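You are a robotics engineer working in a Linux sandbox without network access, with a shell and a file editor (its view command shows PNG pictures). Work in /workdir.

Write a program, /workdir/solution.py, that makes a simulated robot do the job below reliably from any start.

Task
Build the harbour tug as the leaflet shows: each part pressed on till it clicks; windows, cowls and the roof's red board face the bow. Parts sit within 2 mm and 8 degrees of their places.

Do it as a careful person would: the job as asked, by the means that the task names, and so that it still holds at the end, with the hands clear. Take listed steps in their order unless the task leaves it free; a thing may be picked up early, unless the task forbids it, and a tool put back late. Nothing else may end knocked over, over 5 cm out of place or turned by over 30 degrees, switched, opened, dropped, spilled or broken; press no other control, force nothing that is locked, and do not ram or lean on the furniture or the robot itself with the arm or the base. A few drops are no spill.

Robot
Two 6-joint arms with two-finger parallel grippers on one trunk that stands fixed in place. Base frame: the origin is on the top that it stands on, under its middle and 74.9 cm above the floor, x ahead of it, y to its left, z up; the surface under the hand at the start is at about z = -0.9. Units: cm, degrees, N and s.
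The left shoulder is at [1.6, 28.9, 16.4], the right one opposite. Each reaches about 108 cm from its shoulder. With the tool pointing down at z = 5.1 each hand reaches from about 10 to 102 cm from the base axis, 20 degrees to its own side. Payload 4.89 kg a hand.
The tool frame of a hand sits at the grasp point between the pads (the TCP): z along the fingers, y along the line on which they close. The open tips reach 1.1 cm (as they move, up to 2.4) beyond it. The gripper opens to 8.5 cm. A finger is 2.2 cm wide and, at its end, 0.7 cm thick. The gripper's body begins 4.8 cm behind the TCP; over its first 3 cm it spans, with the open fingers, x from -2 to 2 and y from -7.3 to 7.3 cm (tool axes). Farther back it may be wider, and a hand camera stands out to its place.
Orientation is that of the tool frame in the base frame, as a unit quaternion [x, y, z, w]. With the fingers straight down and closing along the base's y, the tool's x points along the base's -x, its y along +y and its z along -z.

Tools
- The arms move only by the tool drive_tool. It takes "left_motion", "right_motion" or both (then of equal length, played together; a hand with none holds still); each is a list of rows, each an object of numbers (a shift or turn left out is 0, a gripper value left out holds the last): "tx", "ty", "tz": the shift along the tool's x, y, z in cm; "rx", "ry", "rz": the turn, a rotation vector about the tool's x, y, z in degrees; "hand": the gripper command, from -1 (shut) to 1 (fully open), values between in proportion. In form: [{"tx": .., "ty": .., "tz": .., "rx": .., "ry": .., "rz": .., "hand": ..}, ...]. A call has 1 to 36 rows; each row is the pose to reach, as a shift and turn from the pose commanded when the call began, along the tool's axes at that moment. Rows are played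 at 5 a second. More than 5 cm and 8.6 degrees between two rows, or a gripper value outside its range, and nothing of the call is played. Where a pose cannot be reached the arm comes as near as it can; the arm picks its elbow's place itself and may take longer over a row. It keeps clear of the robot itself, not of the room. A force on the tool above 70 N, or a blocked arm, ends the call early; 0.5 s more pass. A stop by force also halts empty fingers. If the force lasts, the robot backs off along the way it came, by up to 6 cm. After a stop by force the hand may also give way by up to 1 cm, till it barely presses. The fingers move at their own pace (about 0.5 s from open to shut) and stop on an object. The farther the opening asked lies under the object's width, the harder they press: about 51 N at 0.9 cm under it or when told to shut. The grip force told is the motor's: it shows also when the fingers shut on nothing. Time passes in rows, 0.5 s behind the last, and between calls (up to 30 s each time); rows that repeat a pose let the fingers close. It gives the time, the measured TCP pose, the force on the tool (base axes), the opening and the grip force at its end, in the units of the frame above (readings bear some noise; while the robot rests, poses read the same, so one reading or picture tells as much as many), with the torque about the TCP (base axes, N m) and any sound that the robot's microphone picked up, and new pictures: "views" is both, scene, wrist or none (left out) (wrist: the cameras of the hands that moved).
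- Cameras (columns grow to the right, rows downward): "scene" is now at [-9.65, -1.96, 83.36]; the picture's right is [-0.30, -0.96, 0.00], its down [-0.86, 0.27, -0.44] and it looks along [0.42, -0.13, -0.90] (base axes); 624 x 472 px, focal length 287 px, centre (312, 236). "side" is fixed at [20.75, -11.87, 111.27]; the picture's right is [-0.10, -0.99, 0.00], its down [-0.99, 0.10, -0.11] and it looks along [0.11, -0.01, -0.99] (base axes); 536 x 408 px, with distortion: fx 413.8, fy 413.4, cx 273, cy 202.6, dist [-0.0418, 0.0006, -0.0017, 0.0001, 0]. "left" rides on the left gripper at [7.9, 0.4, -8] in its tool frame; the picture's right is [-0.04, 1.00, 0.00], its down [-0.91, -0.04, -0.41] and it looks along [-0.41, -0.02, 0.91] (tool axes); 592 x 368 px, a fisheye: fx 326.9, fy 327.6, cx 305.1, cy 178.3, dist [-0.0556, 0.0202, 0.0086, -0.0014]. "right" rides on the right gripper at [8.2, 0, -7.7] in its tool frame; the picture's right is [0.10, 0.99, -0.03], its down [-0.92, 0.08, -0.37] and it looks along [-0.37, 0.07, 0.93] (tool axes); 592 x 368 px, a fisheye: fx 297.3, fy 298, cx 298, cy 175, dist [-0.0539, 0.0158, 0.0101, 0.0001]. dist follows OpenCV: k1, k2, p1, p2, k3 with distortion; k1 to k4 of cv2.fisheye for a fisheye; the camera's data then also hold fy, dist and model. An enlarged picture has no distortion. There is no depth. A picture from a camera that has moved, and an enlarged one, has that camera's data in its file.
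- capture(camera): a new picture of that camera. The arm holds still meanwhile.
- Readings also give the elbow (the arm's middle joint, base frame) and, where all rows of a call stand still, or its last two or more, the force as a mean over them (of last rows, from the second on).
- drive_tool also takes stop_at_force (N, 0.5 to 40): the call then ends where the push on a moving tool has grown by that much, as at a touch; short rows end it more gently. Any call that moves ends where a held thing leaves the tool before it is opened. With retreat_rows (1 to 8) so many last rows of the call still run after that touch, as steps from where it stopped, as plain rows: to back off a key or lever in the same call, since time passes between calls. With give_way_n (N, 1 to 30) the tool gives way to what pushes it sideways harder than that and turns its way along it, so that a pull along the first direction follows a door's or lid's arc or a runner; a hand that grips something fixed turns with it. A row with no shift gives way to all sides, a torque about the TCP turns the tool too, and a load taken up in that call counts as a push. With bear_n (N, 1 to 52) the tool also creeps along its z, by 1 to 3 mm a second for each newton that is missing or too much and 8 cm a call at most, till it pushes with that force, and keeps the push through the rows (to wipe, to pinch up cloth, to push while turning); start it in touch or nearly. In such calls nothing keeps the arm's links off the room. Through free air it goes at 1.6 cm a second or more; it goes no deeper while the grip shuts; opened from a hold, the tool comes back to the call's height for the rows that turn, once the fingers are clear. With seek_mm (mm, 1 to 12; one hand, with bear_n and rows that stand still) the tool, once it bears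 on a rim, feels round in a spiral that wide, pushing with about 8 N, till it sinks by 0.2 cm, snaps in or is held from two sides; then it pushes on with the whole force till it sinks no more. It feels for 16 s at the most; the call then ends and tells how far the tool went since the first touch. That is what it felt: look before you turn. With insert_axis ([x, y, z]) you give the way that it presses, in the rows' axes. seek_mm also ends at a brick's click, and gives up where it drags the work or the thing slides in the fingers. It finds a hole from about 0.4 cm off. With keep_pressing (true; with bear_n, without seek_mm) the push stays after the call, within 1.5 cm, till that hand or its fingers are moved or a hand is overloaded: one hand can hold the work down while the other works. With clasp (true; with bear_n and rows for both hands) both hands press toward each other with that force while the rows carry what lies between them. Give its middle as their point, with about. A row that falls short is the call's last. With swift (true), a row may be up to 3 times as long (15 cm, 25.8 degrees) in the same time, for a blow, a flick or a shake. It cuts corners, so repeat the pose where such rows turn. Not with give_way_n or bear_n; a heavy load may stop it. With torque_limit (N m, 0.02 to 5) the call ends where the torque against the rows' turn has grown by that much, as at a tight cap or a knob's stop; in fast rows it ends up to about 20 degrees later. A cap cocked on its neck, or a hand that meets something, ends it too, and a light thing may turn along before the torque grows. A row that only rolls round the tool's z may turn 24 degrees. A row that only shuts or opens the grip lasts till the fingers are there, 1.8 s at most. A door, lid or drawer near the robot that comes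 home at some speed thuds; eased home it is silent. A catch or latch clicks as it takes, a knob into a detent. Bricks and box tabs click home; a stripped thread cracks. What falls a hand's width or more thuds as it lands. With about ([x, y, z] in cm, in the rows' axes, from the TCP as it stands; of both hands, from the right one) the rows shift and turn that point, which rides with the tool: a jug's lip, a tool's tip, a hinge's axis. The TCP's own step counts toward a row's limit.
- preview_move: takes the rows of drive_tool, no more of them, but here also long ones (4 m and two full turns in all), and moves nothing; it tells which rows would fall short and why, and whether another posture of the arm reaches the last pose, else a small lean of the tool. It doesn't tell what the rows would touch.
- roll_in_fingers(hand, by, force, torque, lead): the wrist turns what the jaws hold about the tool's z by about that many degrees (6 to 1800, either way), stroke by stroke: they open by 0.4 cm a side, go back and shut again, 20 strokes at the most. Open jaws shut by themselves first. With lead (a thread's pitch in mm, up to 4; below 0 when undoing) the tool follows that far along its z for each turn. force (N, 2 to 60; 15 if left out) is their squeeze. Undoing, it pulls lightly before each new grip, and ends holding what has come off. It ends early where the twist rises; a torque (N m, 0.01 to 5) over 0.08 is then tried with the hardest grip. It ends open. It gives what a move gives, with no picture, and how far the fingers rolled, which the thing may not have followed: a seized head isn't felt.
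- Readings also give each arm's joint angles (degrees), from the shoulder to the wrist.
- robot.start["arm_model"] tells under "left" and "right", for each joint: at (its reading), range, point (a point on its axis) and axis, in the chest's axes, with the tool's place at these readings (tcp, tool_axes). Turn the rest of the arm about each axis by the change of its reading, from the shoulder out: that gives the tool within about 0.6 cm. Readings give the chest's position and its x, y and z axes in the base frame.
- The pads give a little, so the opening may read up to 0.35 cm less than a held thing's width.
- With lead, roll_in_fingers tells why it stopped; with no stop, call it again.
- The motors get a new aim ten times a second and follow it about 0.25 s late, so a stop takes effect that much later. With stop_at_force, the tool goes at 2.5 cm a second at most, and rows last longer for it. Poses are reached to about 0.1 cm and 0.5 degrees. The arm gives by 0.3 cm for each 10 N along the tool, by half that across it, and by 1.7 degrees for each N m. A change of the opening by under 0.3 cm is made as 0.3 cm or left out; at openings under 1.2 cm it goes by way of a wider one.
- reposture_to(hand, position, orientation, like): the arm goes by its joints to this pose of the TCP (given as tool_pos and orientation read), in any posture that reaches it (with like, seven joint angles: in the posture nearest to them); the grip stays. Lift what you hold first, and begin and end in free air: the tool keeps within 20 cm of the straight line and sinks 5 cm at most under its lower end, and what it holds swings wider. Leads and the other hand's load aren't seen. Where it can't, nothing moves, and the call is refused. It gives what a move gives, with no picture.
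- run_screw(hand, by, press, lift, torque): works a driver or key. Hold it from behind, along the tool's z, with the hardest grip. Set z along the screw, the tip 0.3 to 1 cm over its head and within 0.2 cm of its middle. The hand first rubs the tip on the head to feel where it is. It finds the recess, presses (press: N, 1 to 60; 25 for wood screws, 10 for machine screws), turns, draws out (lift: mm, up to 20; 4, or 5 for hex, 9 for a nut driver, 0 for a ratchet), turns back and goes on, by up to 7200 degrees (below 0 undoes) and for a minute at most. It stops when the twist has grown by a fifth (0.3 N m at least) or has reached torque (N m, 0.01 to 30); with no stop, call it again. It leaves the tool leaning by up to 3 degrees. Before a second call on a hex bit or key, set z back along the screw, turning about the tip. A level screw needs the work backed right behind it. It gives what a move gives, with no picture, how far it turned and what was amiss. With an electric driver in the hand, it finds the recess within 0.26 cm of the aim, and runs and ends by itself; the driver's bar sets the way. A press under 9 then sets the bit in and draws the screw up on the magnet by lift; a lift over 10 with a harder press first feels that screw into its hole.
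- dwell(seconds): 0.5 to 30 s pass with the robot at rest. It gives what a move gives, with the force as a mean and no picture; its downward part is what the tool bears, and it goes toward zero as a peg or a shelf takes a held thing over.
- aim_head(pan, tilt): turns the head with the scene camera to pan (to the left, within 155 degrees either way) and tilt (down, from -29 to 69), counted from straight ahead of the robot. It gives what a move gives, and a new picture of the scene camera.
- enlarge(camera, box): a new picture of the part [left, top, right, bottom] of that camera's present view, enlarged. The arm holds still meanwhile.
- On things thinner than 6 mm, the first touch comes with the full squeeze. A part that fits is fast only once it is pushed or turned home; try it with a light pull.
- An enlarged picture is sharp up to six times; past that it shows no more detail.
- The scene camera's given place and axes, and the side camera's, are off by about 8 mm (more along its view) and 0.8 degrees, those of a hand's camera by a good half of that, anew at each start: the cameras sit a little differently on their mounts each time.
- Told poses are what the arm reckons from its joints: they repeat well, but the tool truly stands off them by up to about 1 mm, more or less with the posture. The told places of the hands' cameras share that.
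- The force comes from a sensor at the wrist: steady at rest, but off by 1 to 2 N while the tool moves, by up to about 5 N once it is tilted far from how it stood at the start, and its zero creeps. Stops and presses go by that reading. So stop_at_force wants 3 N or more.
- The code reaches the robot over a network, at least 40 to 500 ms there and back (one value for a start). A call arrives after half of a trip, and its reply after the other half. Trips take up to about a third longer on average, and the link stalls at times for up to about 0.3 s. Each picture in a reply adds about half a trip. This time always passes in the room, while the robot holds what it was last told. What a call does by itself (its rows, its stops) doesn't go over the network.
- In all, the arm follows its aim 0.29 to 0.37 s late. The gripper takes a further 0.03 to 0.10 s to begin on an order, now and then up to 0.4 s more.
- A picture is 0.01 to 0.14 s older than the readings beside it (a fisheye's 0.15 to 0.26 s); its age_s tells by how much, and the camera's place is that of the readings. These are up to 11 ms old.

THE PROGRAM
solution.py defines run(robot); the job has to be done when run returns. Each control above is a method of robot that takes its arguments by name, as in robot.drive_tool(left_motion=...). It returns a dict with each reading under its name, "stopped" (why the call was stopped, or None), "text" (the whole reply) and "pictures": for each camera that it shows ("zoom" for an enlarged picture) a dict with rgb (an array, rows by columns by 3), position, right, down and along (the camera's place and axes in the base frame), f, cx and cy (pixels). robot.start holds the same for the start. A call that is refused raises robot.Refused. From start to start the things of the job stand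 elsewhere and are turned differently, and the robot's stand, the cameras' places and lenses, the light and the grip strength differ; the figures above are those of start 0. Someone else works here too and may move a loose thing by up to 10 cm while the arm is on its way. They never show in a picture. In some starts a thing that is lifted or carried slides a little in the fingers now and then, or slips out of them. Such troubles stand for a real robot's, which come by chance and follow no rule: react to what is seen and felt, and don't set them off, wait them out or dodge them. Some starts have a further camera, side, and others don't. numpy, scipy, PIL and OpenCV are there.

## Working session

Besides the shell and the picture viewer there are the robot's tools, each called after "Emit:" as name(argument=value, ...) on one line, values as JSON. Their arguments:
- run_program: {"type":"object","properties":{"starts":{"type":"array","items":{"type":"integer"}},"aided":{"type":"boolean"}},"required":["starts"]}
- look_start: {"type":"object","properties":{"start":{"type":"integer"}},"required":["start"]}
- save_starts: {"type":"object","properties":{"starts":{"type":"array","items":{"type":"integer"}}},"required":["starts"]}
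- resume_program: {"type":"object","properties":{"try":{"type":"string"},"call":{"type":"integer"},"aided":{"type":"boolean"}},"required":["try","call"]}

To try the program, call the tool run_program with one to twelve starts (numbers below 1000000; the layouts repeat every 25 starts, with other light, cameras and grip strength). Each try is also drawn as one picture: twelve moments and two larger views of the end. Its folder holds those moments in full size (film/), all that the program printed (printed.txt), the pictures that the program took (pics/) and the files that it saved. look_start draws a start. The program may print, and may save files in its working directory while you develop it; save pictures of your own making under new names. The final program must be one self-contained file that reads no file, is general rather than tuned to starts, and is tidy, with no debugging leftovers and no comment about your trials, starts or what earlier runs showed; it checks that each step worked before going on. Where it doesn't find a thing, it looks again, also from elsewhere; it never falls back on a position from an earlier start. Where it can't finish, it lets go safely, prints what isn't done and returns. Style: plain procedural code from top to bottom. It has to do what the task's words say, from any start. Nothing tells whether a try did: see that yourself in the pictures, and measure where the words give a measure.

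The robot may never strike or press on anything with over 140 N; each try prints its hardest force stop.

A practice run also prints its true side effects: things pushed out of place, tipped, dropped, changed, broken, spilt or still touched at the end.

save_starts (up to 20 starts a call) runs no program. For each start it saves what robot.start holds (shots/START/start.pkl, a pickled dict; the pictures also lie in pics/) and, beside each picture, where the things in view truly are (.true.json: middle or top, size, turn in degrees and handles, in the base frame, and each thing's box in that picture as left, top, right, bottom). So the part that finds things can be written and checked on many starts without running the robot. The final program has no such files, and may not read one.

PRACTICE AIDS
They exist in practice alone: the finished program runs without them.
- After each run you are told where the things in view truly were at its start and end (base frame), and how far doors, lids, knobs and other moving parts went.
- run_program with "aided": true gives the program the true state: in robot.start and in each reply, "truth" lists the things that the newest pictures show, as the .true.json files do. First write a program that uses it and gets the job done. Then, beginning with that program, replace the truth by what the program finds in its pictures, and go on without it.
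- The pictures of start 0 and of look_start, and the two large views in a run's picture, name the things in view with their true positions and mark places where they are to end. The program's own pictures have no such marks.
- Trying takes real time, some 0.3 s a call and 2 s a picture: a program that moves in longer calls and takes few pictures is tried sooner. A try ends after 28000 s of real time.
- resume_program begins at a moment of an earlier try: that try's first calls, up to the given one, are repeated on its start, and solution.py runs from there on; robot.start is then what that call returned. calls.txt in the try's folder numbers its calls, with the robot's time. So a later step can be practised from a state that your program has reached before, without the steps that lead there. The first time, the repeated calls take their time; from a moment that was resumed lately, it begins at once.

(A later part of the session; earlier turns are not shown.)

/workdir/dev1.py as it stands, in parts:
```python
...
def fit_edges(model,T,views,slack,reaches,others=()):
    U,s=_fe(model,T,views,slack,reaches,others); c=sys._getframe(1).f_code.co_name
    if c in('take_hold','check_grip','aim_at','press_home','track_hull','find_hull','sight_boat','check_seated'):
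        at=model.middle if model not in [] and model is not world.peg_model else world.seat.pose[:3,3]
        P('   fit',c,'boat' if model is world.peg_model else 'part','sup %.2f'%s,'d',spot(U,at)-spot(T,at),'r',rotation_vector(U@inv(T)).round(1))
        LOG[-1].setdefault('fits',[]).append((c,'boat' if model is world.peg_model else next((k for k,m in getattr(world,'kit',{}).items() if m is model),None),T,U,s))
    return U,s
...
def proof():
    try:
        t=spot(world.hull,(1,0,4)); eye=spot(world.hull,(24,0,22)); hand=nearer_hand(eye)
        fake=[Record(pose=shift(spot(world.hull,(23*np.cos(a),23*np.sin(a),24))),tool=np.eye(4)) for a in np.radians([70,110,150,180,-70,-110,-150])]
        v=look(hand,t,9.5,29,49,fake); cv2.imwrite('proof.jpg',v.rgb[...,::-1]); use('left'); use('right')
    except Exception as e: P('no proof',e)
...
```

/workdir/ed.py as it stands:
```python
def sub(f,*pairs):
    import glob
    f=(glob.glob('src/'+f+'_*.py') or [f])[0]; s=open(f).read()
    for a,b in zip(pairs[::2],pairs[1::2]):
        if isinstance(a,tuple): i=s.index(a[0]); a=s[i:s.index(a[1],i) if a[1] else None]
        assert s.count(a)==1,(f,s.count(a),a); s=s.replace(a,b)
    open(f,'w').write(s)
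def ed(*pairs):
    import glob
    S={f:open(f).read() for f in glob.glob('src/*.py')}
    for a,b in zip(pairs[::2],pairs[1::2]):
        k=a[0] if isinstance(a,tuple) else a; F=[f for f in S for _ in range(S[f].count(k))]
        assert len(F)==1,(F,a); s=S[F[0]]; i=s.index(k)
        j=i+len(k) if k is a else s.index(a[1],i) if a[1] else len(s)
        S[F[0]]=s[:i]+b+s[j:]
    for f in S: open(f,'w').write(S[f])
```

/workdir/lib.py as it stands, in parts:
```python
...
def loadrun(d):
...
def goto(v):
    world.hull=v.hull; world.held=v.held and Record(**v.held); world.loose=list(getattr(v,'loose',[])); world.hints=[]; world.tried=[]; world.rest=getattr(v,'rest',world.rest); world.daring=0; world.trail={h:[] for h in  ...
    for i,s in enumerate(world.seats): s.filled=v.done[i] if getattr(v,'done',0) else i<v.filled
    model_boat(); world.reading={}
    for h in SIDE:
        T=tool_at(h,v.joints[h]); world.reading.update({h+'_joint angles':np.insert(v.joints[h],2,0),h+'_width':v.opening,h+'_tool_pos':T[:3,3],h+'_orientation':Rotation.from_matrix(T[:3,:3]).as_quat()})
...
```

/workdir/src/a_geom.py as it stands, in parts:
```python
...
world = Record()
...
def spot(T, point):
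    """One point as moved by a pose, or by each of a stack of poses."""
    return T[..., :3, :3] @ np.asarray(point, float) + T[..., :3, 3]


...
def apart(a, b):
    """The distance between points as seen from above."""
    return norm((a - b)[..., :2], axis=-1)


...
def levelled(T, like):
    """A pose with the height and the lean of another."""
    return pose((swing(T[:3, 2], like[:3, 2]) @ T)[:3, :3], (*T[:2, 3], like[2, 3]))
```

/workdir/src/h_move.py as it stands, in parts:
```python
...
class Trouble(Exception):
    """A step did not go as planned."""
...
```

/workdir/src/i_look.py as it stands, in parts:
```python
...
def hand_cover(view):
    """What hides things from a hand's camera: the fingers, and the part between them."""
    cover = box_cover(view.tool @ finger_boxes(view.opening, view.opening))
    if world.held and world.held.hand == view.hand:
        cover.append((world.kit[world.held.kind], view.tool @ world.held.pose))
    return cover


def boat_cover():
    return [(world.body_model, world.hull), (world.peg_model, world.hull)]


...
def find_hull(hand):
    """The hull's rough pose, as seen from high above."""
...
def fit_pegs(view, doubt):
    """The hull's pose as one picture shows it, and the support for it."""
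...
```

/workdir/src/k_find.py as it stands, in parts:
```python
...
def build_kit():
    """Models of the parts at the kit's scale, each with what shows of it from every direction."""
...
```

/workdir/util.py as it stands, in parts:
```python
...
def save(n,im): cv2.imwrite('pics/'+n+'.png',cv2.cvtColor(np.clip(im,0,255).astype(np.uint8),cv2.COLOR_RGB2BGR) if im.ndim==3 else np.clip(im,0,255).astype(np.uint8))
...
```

View /workdir/pics/a.png

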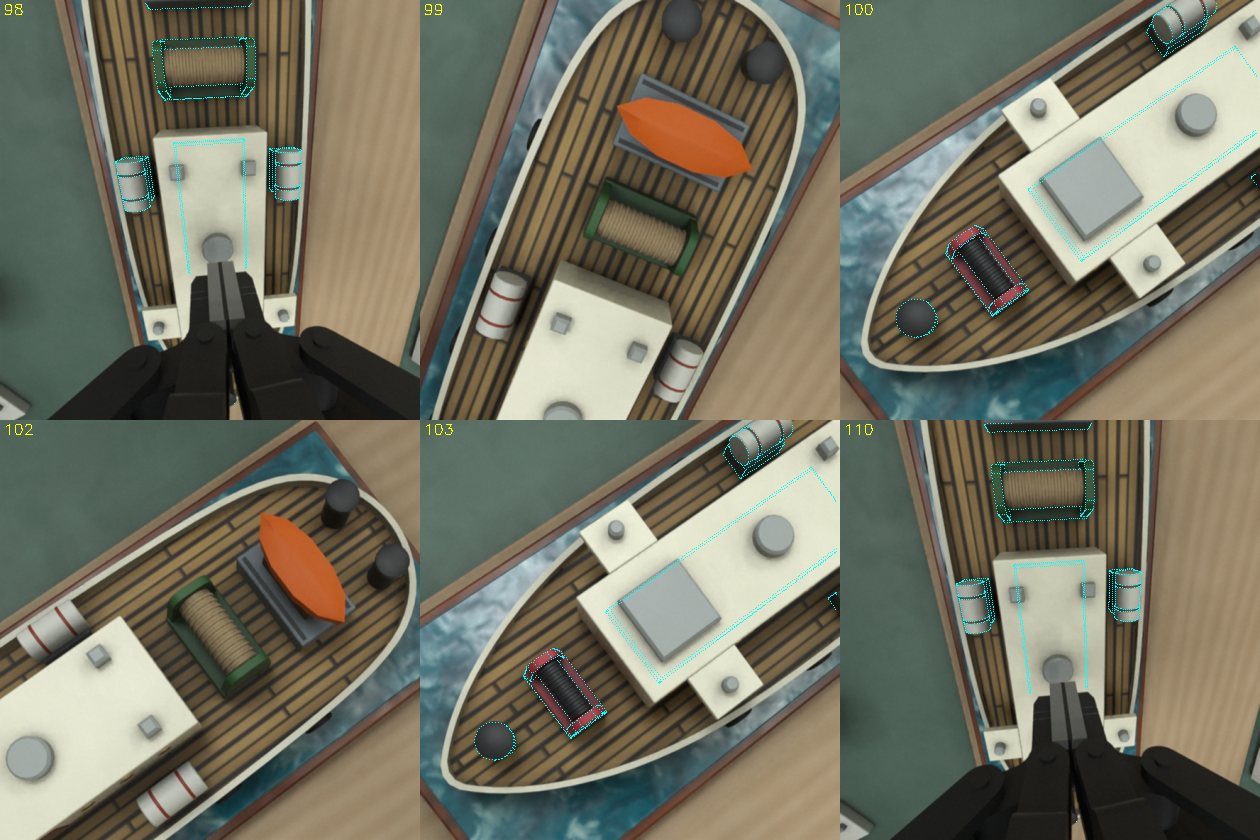

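```bash
cd /workdir && export OMP_NUM_THREADS=1; cp -r src keep/src_f; cat > /tmp/e.py <<'EOF'
from ed import ed
ed('''def boat_cover():
    return [(world.body_model, world.hull), (world.peg_model, world.hull)]
''','''def boat_cover():
    return [(world.body_model, world.hull), (world.peg_model, world.hull)]


def cargo_cover():
    """The loose parts that are on the boat."""
    return [(world.kit[part.kind], part.pose) for part in world.loose
            if part.middle[2] > world.hull[2, 3] and apart(part.middle, world.hull[:3, 3]) < 18]
''',
'''    fits, cover = [], hand_cover(view)
''','''    fits, cover = [], hand_cover(view) + cargo_cover()
''',
'''            T, support = fit_edges(world.peg_model, T, views, (.2, .2, .02, 1e-4, 1e-4, .01), (.3, .15), [(world.body_model, T)])
''','''            T, support = fit_edges(world.peg_model, T, views, (.2, .2, .02, 1e-4, 1e-4, .01), (.3, .15),
                                   cargo_cover() + [(world.body_model, T)])
''',
'''        world.hull = levelled(find_hull(hand), known)
    raise Trouble('the hull cannot be measured')
''','''        rough = levelled(find_hull(hand), known)
        world.hull = rough if max(apart(spot(rough, x * X), spot(known, x * X)) for x in (-12, 12)) > .5 else known
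    raise Trouble('the hull cannot be measured')
''')
EOF
PYTHONPATH=. python /tmp/e.py; grep -n "def apart" -A4 src/*.py; cat lib.py; cat mkx.py; cat dev1.py | head -60
```

```text
src/a_geom.py:76:def apart(a, b):
src/a_geom.py-77-    """The distance between points as seen from above."""
src/a_geom.py-78-    return norm((a - b)[..., :2], axis=-1)
src/a_geom.py-79-
src/a_geom.py-80-
import sys,pickle,glob,json,time
import util as U
def loadsrc(upto='z'):
    for f in sorted(glob.glob('src/[a-%s]_*.py'%upto)): exec(compile(open(f).read(),f,'exec'),globals())
loadsrc()
np.set_printoptions(suppress=True,linewidth=200,precision=3)
def mkview(p): return Record(rgb=p['rgb'],f=p['f'],centre=np.array([p['cx'],p['cy']])-.5,pose=U.campose(p),blurs={})
def draw(m,T,v,sz=250,pad=1.15):
    t=trace(m,T,v,.1,most=3000); c=pixels(v,spot(T,m.middle)); r=m.radius*v.f/norm(v.pose[:3,3]-T[:3,3])*pad
    k=sz/(2*r); im=cv2.warpAffine(v.rgb,np.array([[k,0,sz/2-c[0]*k],[0,k,sz/2-c[1]*k]]),(sz,sz),flags=cv2.INTER_CUBIC)
    if t:
        for a in ((t.at-c)*k+sz/2).round().astype(int):
            if 0<=a.min() and a.max()<sz: im[a[1],a[0]]=(0,255,255)
    return im
def loadrun(d):
    D=pickle.load(open(d+'/log.pkl','rb')); V=[]
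    for p in D['log']:
        v=Record(**p); v.blurs={}
        if v.rgb.ndim<3: v.rgb=cv2.imdecode(v.rgb,1)
        v.pose=v.told@D['mount_error'][v.hand]; V.append(v)
    world.__dict__.update({k:x for k,x in D.items() if k!='log'}); model_boat()
    if '018_' in d:
        dz=shift((world.hull[2,3]-world.bench[2,3])*Z); world.bench=dz@world.bench; world.board=dz@world.board; world.room={k:dz@b for k,b in world.room.items()}
    return V
def goto(v):
    world.hull=v.hull; world.held=v.held and Record(**v.held); world.loose=list(getattr(v,'loose',[])); world.hints=[]; world.tried=[]; world.rest=getattr(v,'rest',world.rest); world.daring=0; world.trail={h:[] for h in SIDE}
    for i,s in enumerate(world.seats): s.filled=v.done[i] if getattr(v,'done',0) else i<v.filled
    model_boat(); world.reading={}
    for h in SIDE:
        T=tool_at(h,v.joints[h]); world.reading.update({h+'_joint angles':np.insert(v.joints[h],2,0),h+'_width':v.opening,h+'_tool_pos':T[:3,3],h+'_orientation':Rotation.from_matrix(T[:3,:3]).as_quat()})
def prep(d):
    V=loadrun(d)
    for v in V:
        if not hasattr(v,'joints'): v.joints=getattr(v,'q',None) or {v.hand:joints_for(v.hand,v.tool)}
    world.bench=shift(world.hull[:3,3])@turn(Z,np.degrees(np.arctan(world.hull[1,1]/world.hull[0,1])))
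    world.grey={h:peg_grey([v for v in V[1:13] if v.hand==h]) for h in SIDE}; world.tints=dict(TINTS)
    world.seats=[Record(kind=k,filled=False) for s in LEAFLET for k,_,_ in s]; world.loose=[]; world.room.pop('rest',0)
    return V[13:-1 if '015' in d else -3]
NAMES={'towing winch':'winch','engine hatch':'hatch','anchor windlass':'windlass','wheelhouse roof':'roof','signal mast':'mast','roof beacon':'beacon','smokestack crown':'crown','cowl ventilator':'cowl'}
def truth(s):
    out={}
    for f in glob.glob(f'shots/{s%25}/pics/*.true.json'):
        for t in json.load(open(f))['things']: out[tuple(t['centre'])]=dict(t,kind=NAMES.get(t['name'],t['name']))
    return list(out.values())
DS=['runs/016_start0']+[f'runs/015_start{s}' for s in(2,4,20)]+sorted(glob.glob('runs/017_*'))
import resource
resource.setrlimit(resource.RLIMIT_AS,(2500000000,)*2)
# usage: mkx.py RUN photo_n script.py : solution.py for resume_program, with the world as it was at that photo
import sys,pickle,base64,zlib,subprocess
D=pickle.load(open('runs/%s/log.pkl'%sys.argv[1],'rb')); v=D.pop('log')[int(sys.argv[2])]
D.update(hull=v['hull'],loose=v['loose'],hints=[],tried=[],rest=v['rest'],daring=0,trail={'left':[],'right':[]},held=None,dropped=None,clicks=v['filled'])
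for s,f in zip(D['seats'],v['done']): s.filled=f
open('/tmp/x.py','w').write('''
import base64,zlib
STATE=%r
def run(robot):
    vars(world).update(pickle.loads(zlib.decompress(base64.b64decode(STATE)))); world.robot=Spy(robot); world.reading=robot.start
    world.robot.start=dict(robot.start,pictures={h:robot.capture(camera=h)['pictures'][h] for h in SIDE})
    model_boat(); build_kit()
    try: experiment()
    except Exception: P(traceback.format_exc())
    dump()
'''%base64.b64encode(zlib.compress(pickle.dumps(D)))+open(sys.argv[3]).read())
subprocess.run(['./mk.sh','/tmp/x.py'])


import traceback
_fe=fit_edges
def fit_edges(model,T,views,slack,reaches,others=()):
    U,s=_fe(model,T,views,slack,reaches,others); c=sys._getframe(1).f_code.co_name
    if c in('take_hold','check_grip','aim_at','press_home','track_hull','find_hull','sight_boat','check_seated'):
        at=model.middle if model not in [] and model is not world.peg_model else world.seat.pose[:3,3]
        P('   fit',c,'boat' if model is world.peg_model else 'part','sup %.2f'%s,'d',spot(U,at)-spot(T,at),'r',rotation_vector(U@inv(T)).round(1))
        LOG[-1].setdefault('fits',[]).append((c,'boat' if model is world.peg_model else next((k for k,m in getattr(world,'kit',{}).items() if m is model),None),T,U,s))
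    return U,s
def wrap(name,before=None,after=None):
    f=globals()[name]
    def wrapped(*a,**k):
        if before: before(*a,**k)
        try: r=f(*a,**k)
        except Trouble as e:
            if not hasattr(e,'said'): e.said=1; P('!! TROUBLE',name,e)
            raise
        if after: after(r,*a,**k)
        return r
    globals()[name]=wrapped
def show_plan(tag):
    def f(pl,part,*a,**k):
        if not pl: P('PLAN',tag,'none',part.kind,part.middle,part.pose[2,:3]); return
        a,b=pl.source@pl.grasp,pl.target@pl.grasp
        P('PLAN',tag,part.kind,part.middle,'up',part.pose[2,:3],'%s %d/%d%s c%.1f play %.1f slant %.1f w %.2f'%(pl.hand[0],angle(a[:3,2],-Z),angle(b[:3,2],-Z),'v' if b[2,0]<-.1 else '',pl.cost,pl.play,pl.slant,pl.width),'from',a[:3,3],'to',b[:3,3])
    return f
def seat_start(seat): world.seat=seat; P('=====SEAT',[s is seat for s in world.seats].index(True),seat.kind,'call',world.robot.n,'cpu',round(time.process_time()))
wrap('fill',seat_start)
wrap('plan_fitting',None,show_plan('fit')); wrap('plan_detour',None,show_plan('detour'))
wrap('inspect',None,lambda r,p,*a:P('INSPECT',p.kind,p.middle,'->',[(f.kind,f.middle,round(f.support,2),round(float(f.votes),2)) for f in r]))
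wrap('survey',None,lambda r,t:P('SURVEY',len(world.loose),[(p.kind[:5],*p.middle[:2].round().astype(int).tolist(),int(100*p.belief)) for p in sorted(world.loose,key=lambda p:p.kind)]))
wrap('scan',None,lambda r,t:P('SCAN',t,[(p.kind[:5],*p.middle[:2].round().astype(int).tolist(),int(100*p.belief)) for p in world.loose if apart(p.middle,t)<18],'HINTS',[(p.kind[:5],*p.middle[:2].round().astype(int).tolist(),int(100*p.votes)) for p in world.hints if apart(p.middle,t)<18]))
wrap('set_on_peg',lambda home:P('GOAL',(home@inv(world.held.pose))[:3,3]))
wrap('touch_down',None,lambda r,h,g,s:P('TOUCH',round(r[2]-g[2,3],2),r[:2]-g[:2,3],g[:2,3]))
wrap('park',None,lambda r,h,s=None:P('PARK',h,s,world.rest[h]))
wrap('track_hull',lambda h:setattr(world,'h0',world.hull),lambda r,h:P('HULL',(world.hull-world.h0)[:2,3],rotation_vector(world.hull@inv(world.h0))[2].round(2)))
wrap('hover_to_press',None,lambda r,*a:P('PRESSGOAL',r[1][:3,3]))
wrap('window_match',None,lambda r,*a:P('WINDOWS',r))
wrap('calibrate',None,lambda r:P('CAL',world.hull[:3,3],rotation_vector(world.hull),world.scale))
for n in('drive','relay','pick_up','aim_at','press_home','recover','lay_down','carry_to','locate'): wrap(n)
def _note(v,*a): LOG[-1].update(hull=world.hull,filled=sum(s.filled for s in world.seats),held=world.held and dict(vars(world.held)),loose=[Record(**vars(p)) for p in world.loose],rest=dict(world.rest),done=[s.filled for s in world.seats])
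wrap('photograph',None,_note)
def proof():
    try:
        t=spot(world.hull,(1,0,4)); eye=spot(world.hull,(24,0,22)); hand=nearer_hand(eye)
        fake=[Record(pose=shift(spot(world.hull,(23*np.cos(a),23*np.sin(a),24))),tool=np.eye(4)) for a in np.radians([70,110,150,180,-70,-110,-150])]
        v=look(hand,t,9.5,29,49,fake); cv2.imwrite('proof.jpg',v.rgb[...,::-1]); use('left'); use('right')
    except Exception as e: P('no proof',e)
_run=run
def run(robot):
    try:
        _run(Spy(robot))
        if world.seats and world.seats[10].filled: proof()
    except Exception: P(traceback.format_exc()); raise
    finally:
        P('END cpu',round(time.process_time())); dump()
wrap('press_home',lambda seat,*a:P('PRESS',seat.kind) if seat.filled else None)
wrap('push_in_grip',lambda seat,l:P('GRIP',seat.kind,l)); wrap('mend',lambda *a:P('!! TROUBLE MEND'),lambda *a:P('!! TROUBLE MENDED owed',clicks_owed(),'missing',world.missing_clicks))
```

```bash
cd /workdir && export OMP_NUM_THREADS=1; cat > t50.py <<'EOF'
from lib import *
for d,ns in (('runs/038_start129',[(99,100),(102,103)]),('runs/038_start146',[(96,97),(99,100)])):
    V=loadrun(d); build_kit()
    for n in ns:
        goto(V[n[0]]); known=world.hull; views=[V[i] for i in n]
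        T = levelled(max((fit_pegs(view, .9) for view in views), key=lambda fit: fit[1])[0], known)
        T, support = fit_edges(world.peg_model, T, views, (.2, .2, .02, 1e-4, 1e-4, .01), (.3, .15), cargo_cover()+[(world.body_model, T)])
        print(d,n,len(cargo_cover()),support,(T-known)[:3,3])
EOF
python t50.py; for s in 131 135 146 158; do echo == $s; grep -n -B12 -A6 "TROUBLE" runs/038_start$s/out.txt | grep -v "hull" | cut -c1-190 | head -48; done
```

```text
runs/038_start129 (99, 100) 1 0.6456739135047359 [-0.007  0.192 -0.005]
runs/038_start129 (102, 103) 1 0.6546846596919824 [-0.019  0.062  0.005]
runs/038_start146 (96, 97) 1 0.6890570209214828 [0.096 0.063 0.002]
runs/038_start146 (99, 100) 1 0.7055327754020887 [0.022 0.063 0.003]
== 131
81- #77 221.5 travel<look<inspect l 12 [48.08, 13.25, 10.31] F [0.4, 0.7, 1.1] w 8.51
82-photo 28 look<inspect<locate left [43.92 16.49  0.65] [51.26 21.07 18.35] [ 17.  20. 101.  99.  87. -76.] cpu 50
83- #79 224.8 travel<look<inspect l 9 [43.11, 14.34, 11.58] F [-0.9, -2.6, 0.7] w 8.51
84-photo 29 look<inspect<locate left [43.92 16.49  0.65] [36.62 21.08 18.53] [ 23.   1. 131. 144.  96. -36.] cpu 50
85-INSPECT bollard [43.92 16.49  0.65] -> [('bollard', array([43.93, 16.46,  0.78]), np.float64(0.78), 0.67)]
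86-PLAN fit bollard [43.93 16.46  0.78] up [-0.69  0.72  0.04] l 42/45v c1.2 play 1.2 slant 0.0 w 1.49 from [45.18 15.06  2.76] to [29.43 10.79  7.07]
87- #81 229.9 travel<take_hold<pick_up l 10 [45.2, 15.05, 7.27] F [-2.7, 2.2, 1.5] w 2.72
88-photo 30 take_hold<pick_up<fill left [43.93 16.46  0.78] [44.65 15.24 18.89] [ 26.  31.  92.  83. 105. -17.] cpu 52
89-   fit take_hold part sup 0.87 d [0.01 0.03 0.01] r [-0.3 -0.3  0.1]
90- #83 234.8 approach<take_hold<pick_up l 17 [45.12, 15.05, 2.76] F [-2.3, 0.8, 1.8] w 2.72
91- #84 236.3 take_hold<pick_up<fill l 2 [45.12, 15.05, 2.76] F [-2.5, 1.1, 1.7] w 0.0
92- #85 238.1 slide<let_go<take_hold l 4 [45.12, 15.07, 4.34] F [-2.0, 1.8, 0.4] w 0.0
93:!! TROUBLE pick_up the fingers did not close on the bollard
94- #86 241.1 travel<travel<look l 10 [50.95, 17.69, 9.36] F [2.8, 1.3, 0.4] w 0.0
95- #87 242.9 travel<look<inspect l 1 [50.95, 17.69, 9.47] F [2.7, 1.3, 1.1] w 8.51
96- #88 244.3 travel<travel<look l 2 [50.9, 17.62, 9.29] F [2.0, 1.2, 0.8] w 8.51
97-photo 31 look<inspect<locate left [43.89 16.44  0.78] [47.8  23.96 18.56] [  6.  21. 103.  98.  74. -31.] cpu 52
98- #90 247.7 travel<look<inspect l 9 [45.08, 12.0, 10.95] F [-2.2, -1.7, 0.3] w 8.51
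99-photo 32 look<inspect<locate left [43.89 16.44  0.78] [36.45 12.66 18.76] [ 32.  13. 114. 123. 111.   6.] cpu 53
== 135
605-PLAN fit cowl [46.93 39.07  0.98] up [ 1.   -0.   -0.02] l 38/52 c1.8 play 1.2 slant 0.0 w 1.24 from [47.43 38.58  3.39] to [29.2   6.13  9.8 ]
606- #473 1063.6 travel<take_hold<pick_up l 10 [47.46, 38.58, 7.84] F [-0.7, 1.0, 0.3] w 2.39
607-photo 97 take_hold<pick_up<fill left [46.93 39.07  0.98] [55.5  30.53  8.52] [  1.  18. 111. 100. 116. 144.] cpu 108
608-   fit take_hold part sup 0.76 d [-0.03  0.04  0.03] r [-0.6 -0.5  0.1]
609- #475 1068.4 approach<take_hold<pick_up l 17 [47.37, 38.62, 3.42] F [-0.5, 0.2, 1.0] w 2.39
610- #476 1069.8 take_hold<pick_up<fill l 2 [47.37, 38.62, 3.42] F [-0.8, 0.1, 1.2] w 1.28
611- #477 1072.4 slide<pick_up<fill l 9 [47.36, 38.67, 7.92] F [-0.9, -0.2, 0.1] w 1.28
612- #479 1078.1 travel<aim_at<fill l 23 [38.13, 14.67, 15.06] F [-0.4, 1.0, 0.6] w 1.28
613- #480 1081.5 travel<aim_at<fill l 13 [29.04, 6.18, 14.28] F [-0.1, 0.4, 0.5] w 1.28
614-photo 98 aim_at<fill<build left [29.48  8.53 10.02] [29.07  5.24 25.67] [ 56.  22.  98.  76. 121. -28.] cpu 108
615-   fit check_grip part sup 0.39 d [ 0.02  0.01 -0.03] r [0.1 0.3 0.3]
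616-   fit check_grip part sup 0.38 d [0.   0.02 0.25] r [-0.1  6.1 -0. ]
617:!! TROUBLE aim_at the cowl does not sit well between the fingers
618- #483 1087.8 travel<carry_to<recover l 23 [33.39, 27.23, 14.28] F [0.2, 0.5, 0.6] w 1.28
619- #484 1091.2 travel<carry_to<recover l 13 [30.85, 34.57, 8.95] F [-0.8, 0.5, 0.8] w 1.28
620- #485 1092.5 travel<lay_down<recover l 2 [30.87, 34.48, 8.95] F [-0.8, 0.5, 0.5] w 1.28
621- #486 1097.5 approach<lay_down<recover l 22 [30.83, 34.54, 3.45] F [-0.8, 0.2, 1.3] w 1.28 stopped in row 21 (left hand): FORCE
622- #487 1098.8 slide<lay_down<recover l 2 [30.84, 34.57, 3.55] F [-0.6, -0.1, 0.4] w 1.28
623- #488 1100.0 let_go<lay_down<recover l 1 [30.84, 34.57, 3.54] F [-0.6, -0.1, 0.8] w 1.84
== 146
563- #439 984.3 travel<look<<genexpr> l 8 [36.32, 10.99, 20.98] F [1.0, 0.0, -1.2] w 8.52
565- #441 987.1 travel<look<<genexpr> l 7 [33.24, -5.38, 21.6] F [0.6, 0.5, -1.3] w 8.52
572- #445 993.5 travel<look<inspect l 7 [36.79, -1.27, 20.32] F [1.1, 0.8, -0.7] w 8.52
573-photo 105 look<inspect<locate left [30.58  4.02  5.33] [41.9   4.56 29.29] [ 38.  22.  82.  75.  87. -55.] cpu 116
574- #447 996.8 travel<look<inspect l 10 [26.42, 2.85, 21.8] F [1.6, -0.7, -0.6] w 8.52
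575-photo 106 look<inspect<locate left [30.58  4.02  5.33] [20.9  10.31 29.18] [ 51.  -9. 121. 120. 101.  -8.] cpu 116
576-INSPECT deckhouse [30.58  4.02  5.33] -> [('deckhouse', array([30.53,  3.97,  5.25]), np.float64(0.75), 0.53)]
577- #449 1000.2 travel<hover_to_press<press_home l 8 [30.64, 5.01, 12.23] F [0.7, -0.1, -0.9] w 0.0
--
745- #574 1264.8 travel<look<inspect r 13 [17.55, -26.17, 6.18] F [0.2, -0.7, 0.1] w 8.52
746-photo 130 look<inspect<locate right [ 14.78 -35.    -0.5 ] [ 15.48 -27.42  16.78] [ 41.  -6. 142. 104. 112. -11.] cpu 131
747-INSPECT green light [ 14.78 -35.    -0.5 ] -> [('green light', array([ 14.97, -34.91,  -0.33]), np.float64(0.8), 0.47)]
748-PLAN fit none green light [ 14.97 -34.91  -0.33] [ 0.66 -0.75  0.02]
749-PLAN detour none green light [ 14.97 -34.91  -0.33] [ 0.66 -0.75  0.02]
750-PLAN detour none green light [ 14.97 -34.91  -0.33] [ 0.66 -0.75  0.02]
751- #576 1281.7 travel<park<relay r 13 [44.94, -19.98, 32.03] F [0.5, 0.1, -0.6] w 8.52
752-PARK right [ 14.97 -34.91  -0.33] [ 12.01  -8.68 101.91  93.24  90.    12.01]
753-PLAN detour none green light [ 14.97 -34.91  -0.33] [ 0.66 -0.75  0.02]
754-PLAN detour none green light [ 14.97 -34.91  -0.33] [ 0.66 -0.75  0.02]
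755- #577 1296.5 travel<park<relay r 9 [27.04, -35.94, 32.05] F [1.4, 0.4, 0.4] w 8.52
756-PARK right None [-21.9  -46.02 120.8   74.79  90.   -21.9 ]
757:!! TROUBLE relay there is no way to grasp the green light
758- #578 1299.8 travel<look<inspect r 12 [21.61, -29.64, 7.39] F [0.8, -1.1, -0.8] w 8.52
759-photo 131 look<inspect<locate right [ 14.97 -34.91  -0.33] [ 23.58 -35.22  16.49] [  8. -10. 140.  96.  98. -52.] cpu 157
760- #580 1302.9 travel<look<inspect r 9 [14.71, -24.22, 3.91] F [-0.6, -0.9, 0.7] w 8.52
761-photo 132 look<inspect<locate right [ 14.97 -34.91  -0.33] [ 15.68 -23.43  14.67] [ 56.   9. 137.  99. 116. -23.] cpu 157
762-INSPECT green light [ 14.97 -34.91  -0.33] -> [('green light', array([ 14.93, -34.87,  -0.36]), np.float64(0.81), 0.46)]
763-PLAN fit green light [ 14.93 -34.87  -0.36] up [ 0.71 -0.71  0.02] r 58/29v c1.3 play 0.6 slant 0.8 w 1.24 from [ 15.06 -32.89   1.4 ] to [25.9   1.51  9.42]
== 158
759- #593 1263.6 travel<use<look l 15 [44.92, 43.95, 32.13] F [-0.3, 0.7, 0.2] w 0.0
760- #594 1267.4 travel<look<inspect r 15 [33.75, -31.79, 11.86] F [-0.1, -0.8, -1.7] w 8.53
761-photo 118 look<inspect<locate right [ 25.63 -30.11   1.27] [ 30.83 -37.75  20.31] [-13.  -8. 130.  94.  83. -48.] cpu 128
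762- #596 1270.6 travel<look<inspect r 9 [25.73, -27.48, 14.41] F [0.2, 0.2, 0.7] w 8.53
763-photo 119 look<inspect<locate right [ 25.63 -30.11   1.27] [ 17.4  -30.12  20.66] [ 14. -43. 150. 117. 100. -15.] cpu 128
764-INSPECT roof [ 25.63 -30.11   1.27] -> [('roof', array([ 25.67, -30.09,   1.46]), np.float64(0.82), 0.89)]
765-PLAN fit roof [ 25.67 -30.09   1.46] up [0.02 0.01 1.  ] r 6/7 c-0.7 play 1.2 slant 0.0 w 5.16 from [ 25.7  -28.89   3.15] to [27.18 -5.75 12.87]
766- #598 1277.7 travel<take_hold<pick_up r 11 [25.67, -28.91, 7.7] F [-0.1, -0.2, -0.1] w 6.33
767-photo 120 take_hold<pick_up<fill right [ 25.67 -30.09   1.46] [ 25.5  -35.69  16.03] [  7. -30. 153. 121.  96. -82.] cpu 132
768-   fit take_hold part sup 0.82 d [ 0.03  0.01 -0.05] r [ 0.2 -0.2 -0. ]
769- #600 1281.5 approach<take_hold<pick_up r 17 [25.76, -28.87, 3.66] F [0.0, -0.2, 0.6] w 6.33 stopped in row 14 (right hand): FORCE
770- #601 1283.5 slide<take_hold<pick_up r 5 [25.7, -28.87, 7.63] F [-0.3, 0.0, 0.0] w 6.33
771:!! TROUBLE pick_up something is in the way of grasping the roof
772- #602 1285.5 travel<look<inspect r 6 [30.88, -26.53, 13.39] F [0.5, -0.3, -1.4] w 8.53
773-photo 121 look<inspect<locate right [ 25.67 -30.09   1.46] [ 33.77 -33.88  20.66] [  5. -12. 130.  96.  91. -87.] cpu 132
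774- #605 1288.6 travel<look<inspect r 9 [24.41, -27.69, 14.63] F [0.1, -0.2, 1.1] w 8.53
775-photo 122 look<inspect<locate right [ 25.67 -30.09   1.46] [ 18.54 -34.09  20.92] [  5. -55. 152. 112.  92. -54.] cpu 132
776-INSPECT roof [ 25.67 -30.09   1.46] -> []
777- #608 1292.8 travel<look<scan r 8 [31.14, -27.97, 29.68] F [0.6, 0.0, -1.3] w 8.53
```

```bash
cd /workdir && export OMP_NUM_THREADS=1; sed -n 776,790p runs/038_start158/out.txt | cut -c1-200; rm -f pics/a.png; python - <<'EOF'
from PIL import Image, ImageDraw
import glob
fs=sorted(glob.glob('runs/038_*/proof.jpg')); W=Image.new('RGB',(4*400,3*400))
for i,f in enumerate(fs):
    im=Image.open(f).resize((400,400)); ImageDraw.Draw(im).text((3,3),f[9:17],fill='yellow'); W.paste(im,(i%4*400,i//4*400))
W.save('pics/a.png'); print(len(fs))
EOF
```

```text
INSPECT roof [ 25.67 -30.09   1.46] -> []
 #608 1292.8 travel<look<scan r 8 [31.14, -27.97, 29.68] F [0.6, 0.0, -1.3] w 8.53
photo 123 look<scan<locate right [ 25.67 -30.09   1.46] [ 26.15 -30.72  38.8 ] [  6. -24. 114.  77.  95. -23.] cpu 134
SCAN [ 25.67 -30.09   1.46] [('beaco', 31, -42, 48), ('roof', 28, -26, 82)] HINTS [('bolla', 27, -14, 40), ('crown', 10, -34, 16), ('crown', 9, -34, 14), ('crown', 10, -35, 15), ('crown', 11, -35, 22)
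 #610 1296.1 travel<look<inspect r 7 [36.21, -27.27, 11.99] F [-0.1, -0.9, -1.9] w 8.53
photo 124 look<inspect<locate right [ 28.1  -25.51   1.42] [ 33.3  -33.15  20.49] [ -6.  -3. 126.  95.  80. -41.] cpu 135
 #612 1299.2 travel<look<inspect r 9 [28.21, -22.85, 14.68] F [0.3, -0.1, 0.3] w 8.53
photo 125 look<inspect<locate right [ 28.1  -25.51   1.42] [ 19.89 -25.47  20.96] [ 24. -29. 144. 123. 101.  -6.] cpu 135
INSPECT roof [ 28.1  -25.51   1.42] -> [('roof', array([ 28.12, -25.52,   1.4 ]), np.float64(0.84), 0.94)]
PLAN fit roof [ 28.12 -25.52   1.4 ] up [ 0.02 -0.01  1.  ] r 1/0 c-1.5 play 1.2 slant 0.0 w 5.16 from [ 28.11 -25.57   3.28] to [27.15 -4.5  13.09]
 #614 1306.5 travel<take_hold<pick_up r 18 [28.09, -25.59, 7.75] F [0.2, -0.1, -0.1] w 6.33
photo 126 take_hold<pick_up<fill right [ 28.12 -25.52   1.4 ] [ 27.91 -18.08  15.42] [  6. -25. 151. 126.  88.  93.] cpu 137
   fit take_hold part sup 0.79 d [ 0.02 -0.07 -0.03] r [-1.3  0.2  0.2]
 #616 1311.0 approach<take_hold<pick_up r 17 [28.21, -25.52, 3.27] F [-0.2, -0.5, -0.3] w 6.33
 #617 1312.4 take_hold<pick_up<fill r 2 [28.12, -25.58, 3.3] F [0.0, -0.6, 0.6] w 5.16
12
```

View /workdir/pics/a.png

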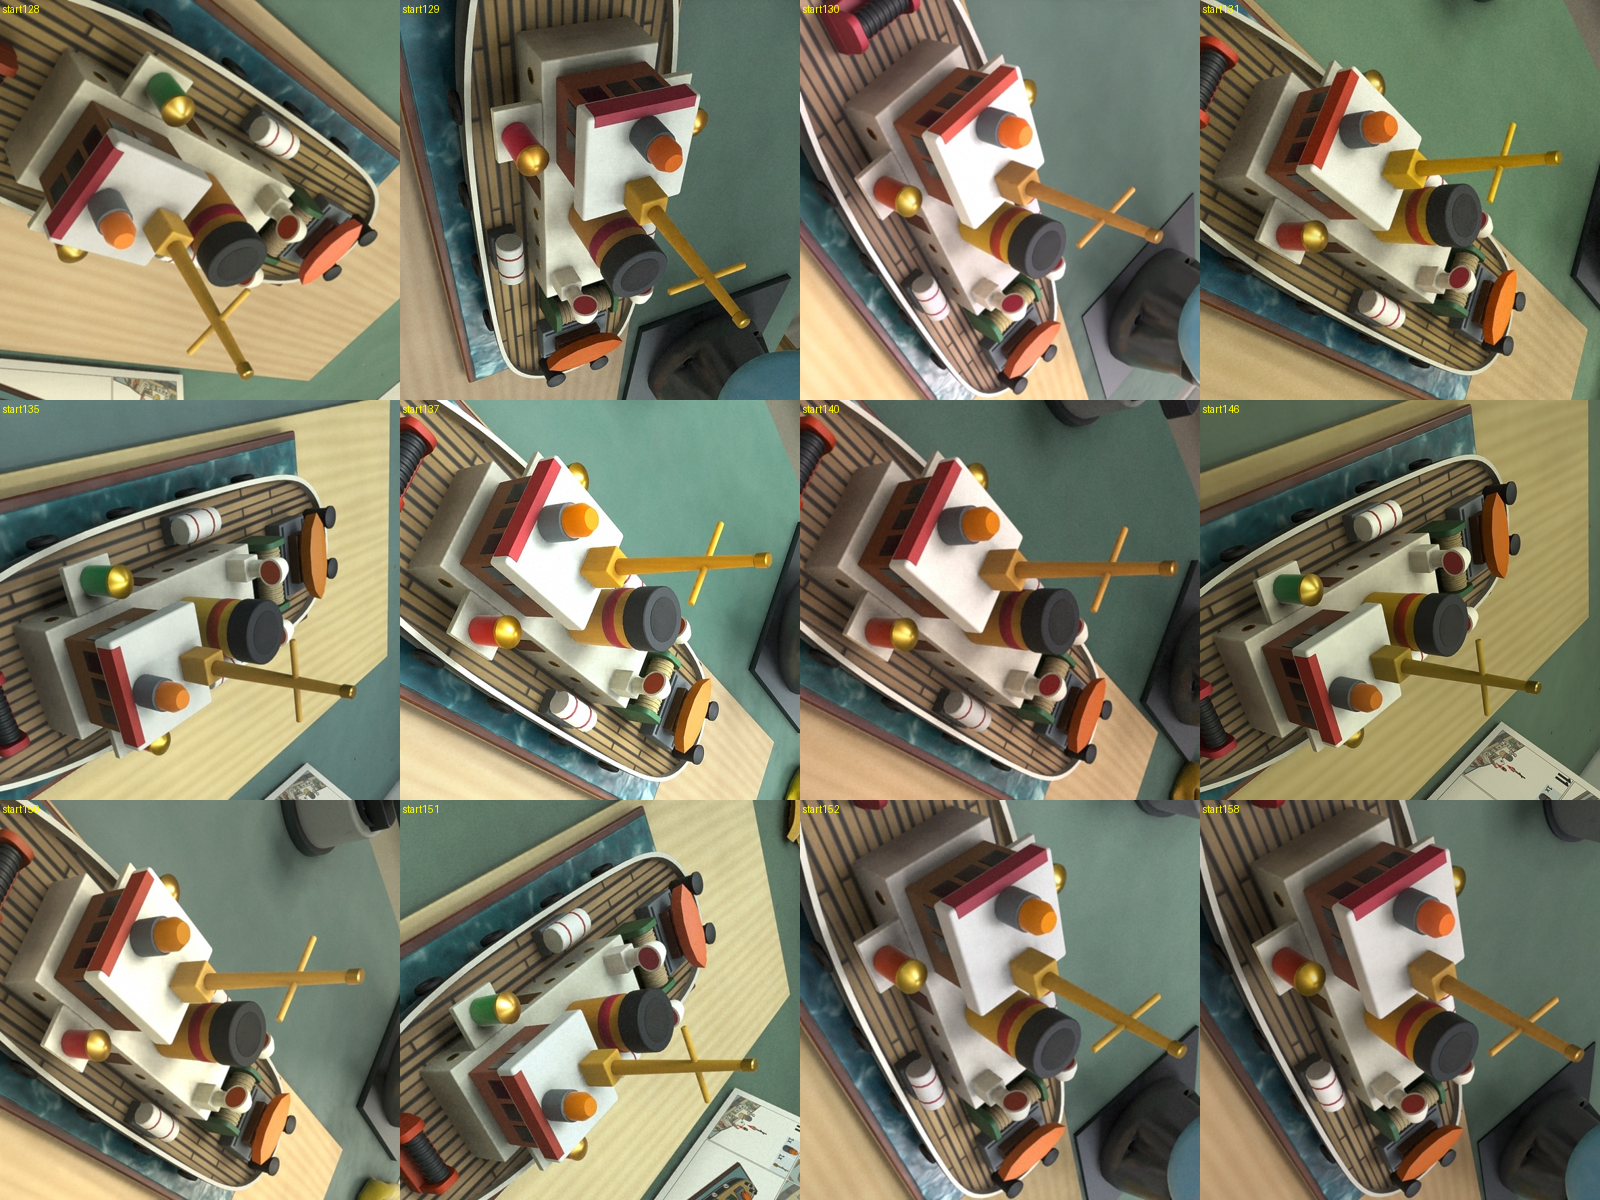

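```bash
cd /workdir && cat src/[a-z]_*.py > solution.py && python -m py_compile solution.py && wc solution.py && cp solution.py keep/final_a.py && grep -n -i "open(\|pickle\|imwrite\|truth\|debug\|TODO\|trial\|start [0-9]\|os\.\|sys\." solution.py; sed -n 1,40p solution.py; grep -n "print(" solution.py; awk 'length>135' solution.py | wc -l; head -3 mk.sh
```

```text
  2276  14833 114998 solution.py
727:    def is_open(route, room):
734:        if is_open(route, 2):
739:        if is_open([trees[0][-1][-1], q], 1):
752:            if is_open([tree[-1][-1], mate[-1]], room):
755:                    if is_open([route[k - 1], route[k + 1]], room):
"""Builds the harbour tug from its loose parts, step by step as the leaflet shows.

The hands' cameras find the hull and the parts by fitting models of them to the pictures. Each part is inspected,
grasped, turned upright if need be, lowered onto its peg by feel, and pressed till it is heard to click.

Lengths are in cm, angles in degrees, forces in N. A pose is a 4 x 4 matrix.
"""
from functools import lru_cache
from itertools import islice, product
from types import SimpleNamespace as Record

import cv2
import numpy as np
from numpy.linalg import inv, norm
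from scipy.optimize import least_squares
from scipy.spatial import ConvexHull
from scipy.spatial.distance import cdist
from scipy.spatial.transform import Rotation

X, Y, Z = np.eye(3)
RANDOM = np.random.default_rng(0)

# All that is known about the robot and the things around it.
world = Record()


# ---------------------------------------------------------------- poses

def unit(v):
    v = np.asarray(v, float)
    return v / (norm(v, axis=-1, keepdims=True) + 1e-12)


def pose(axes, origin):
    """A pose, or a stack of them, from rotation matrices and origins."""
    axes, origin = np.asarray(axes, float), np.asarray(origin, float)
    out = np.zeros(np.broadcast_shapes(axes.shape[:-2], origin.shape[:-1]) + (4, 4))
    out[..., :3, :3], out[..., :3, 3], out[..., 3, 3] = axes, origin, 1
    return out

2139:            print(f'Going on: {trouble}.')
2211:            print(f'Trying again: {trouble}.')
2266:            print('Not finished: all parts are on, but one that came loose has not clicked home again.')
2268:            print('The tug is built.')
2271:        print(f'Not finished: {reason}. Not fitted: {", ".join(missing) or "all parts"}.')
2276:            print(f'The hands could not be cleared: {reason}.')
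0
#!/bin/bash
cd /workdir; (echo "import os; os.environ['OMP_NUM_THREADS']=os.environ['OPENBLAS_NUM_THREADS']='1'"; cat src/[a-z]_*.py dev0.py dev1.py $@) > solution.py; python -m py_compile solution.py && python -m pyflakes solution.py 2>/dev/null | head
```

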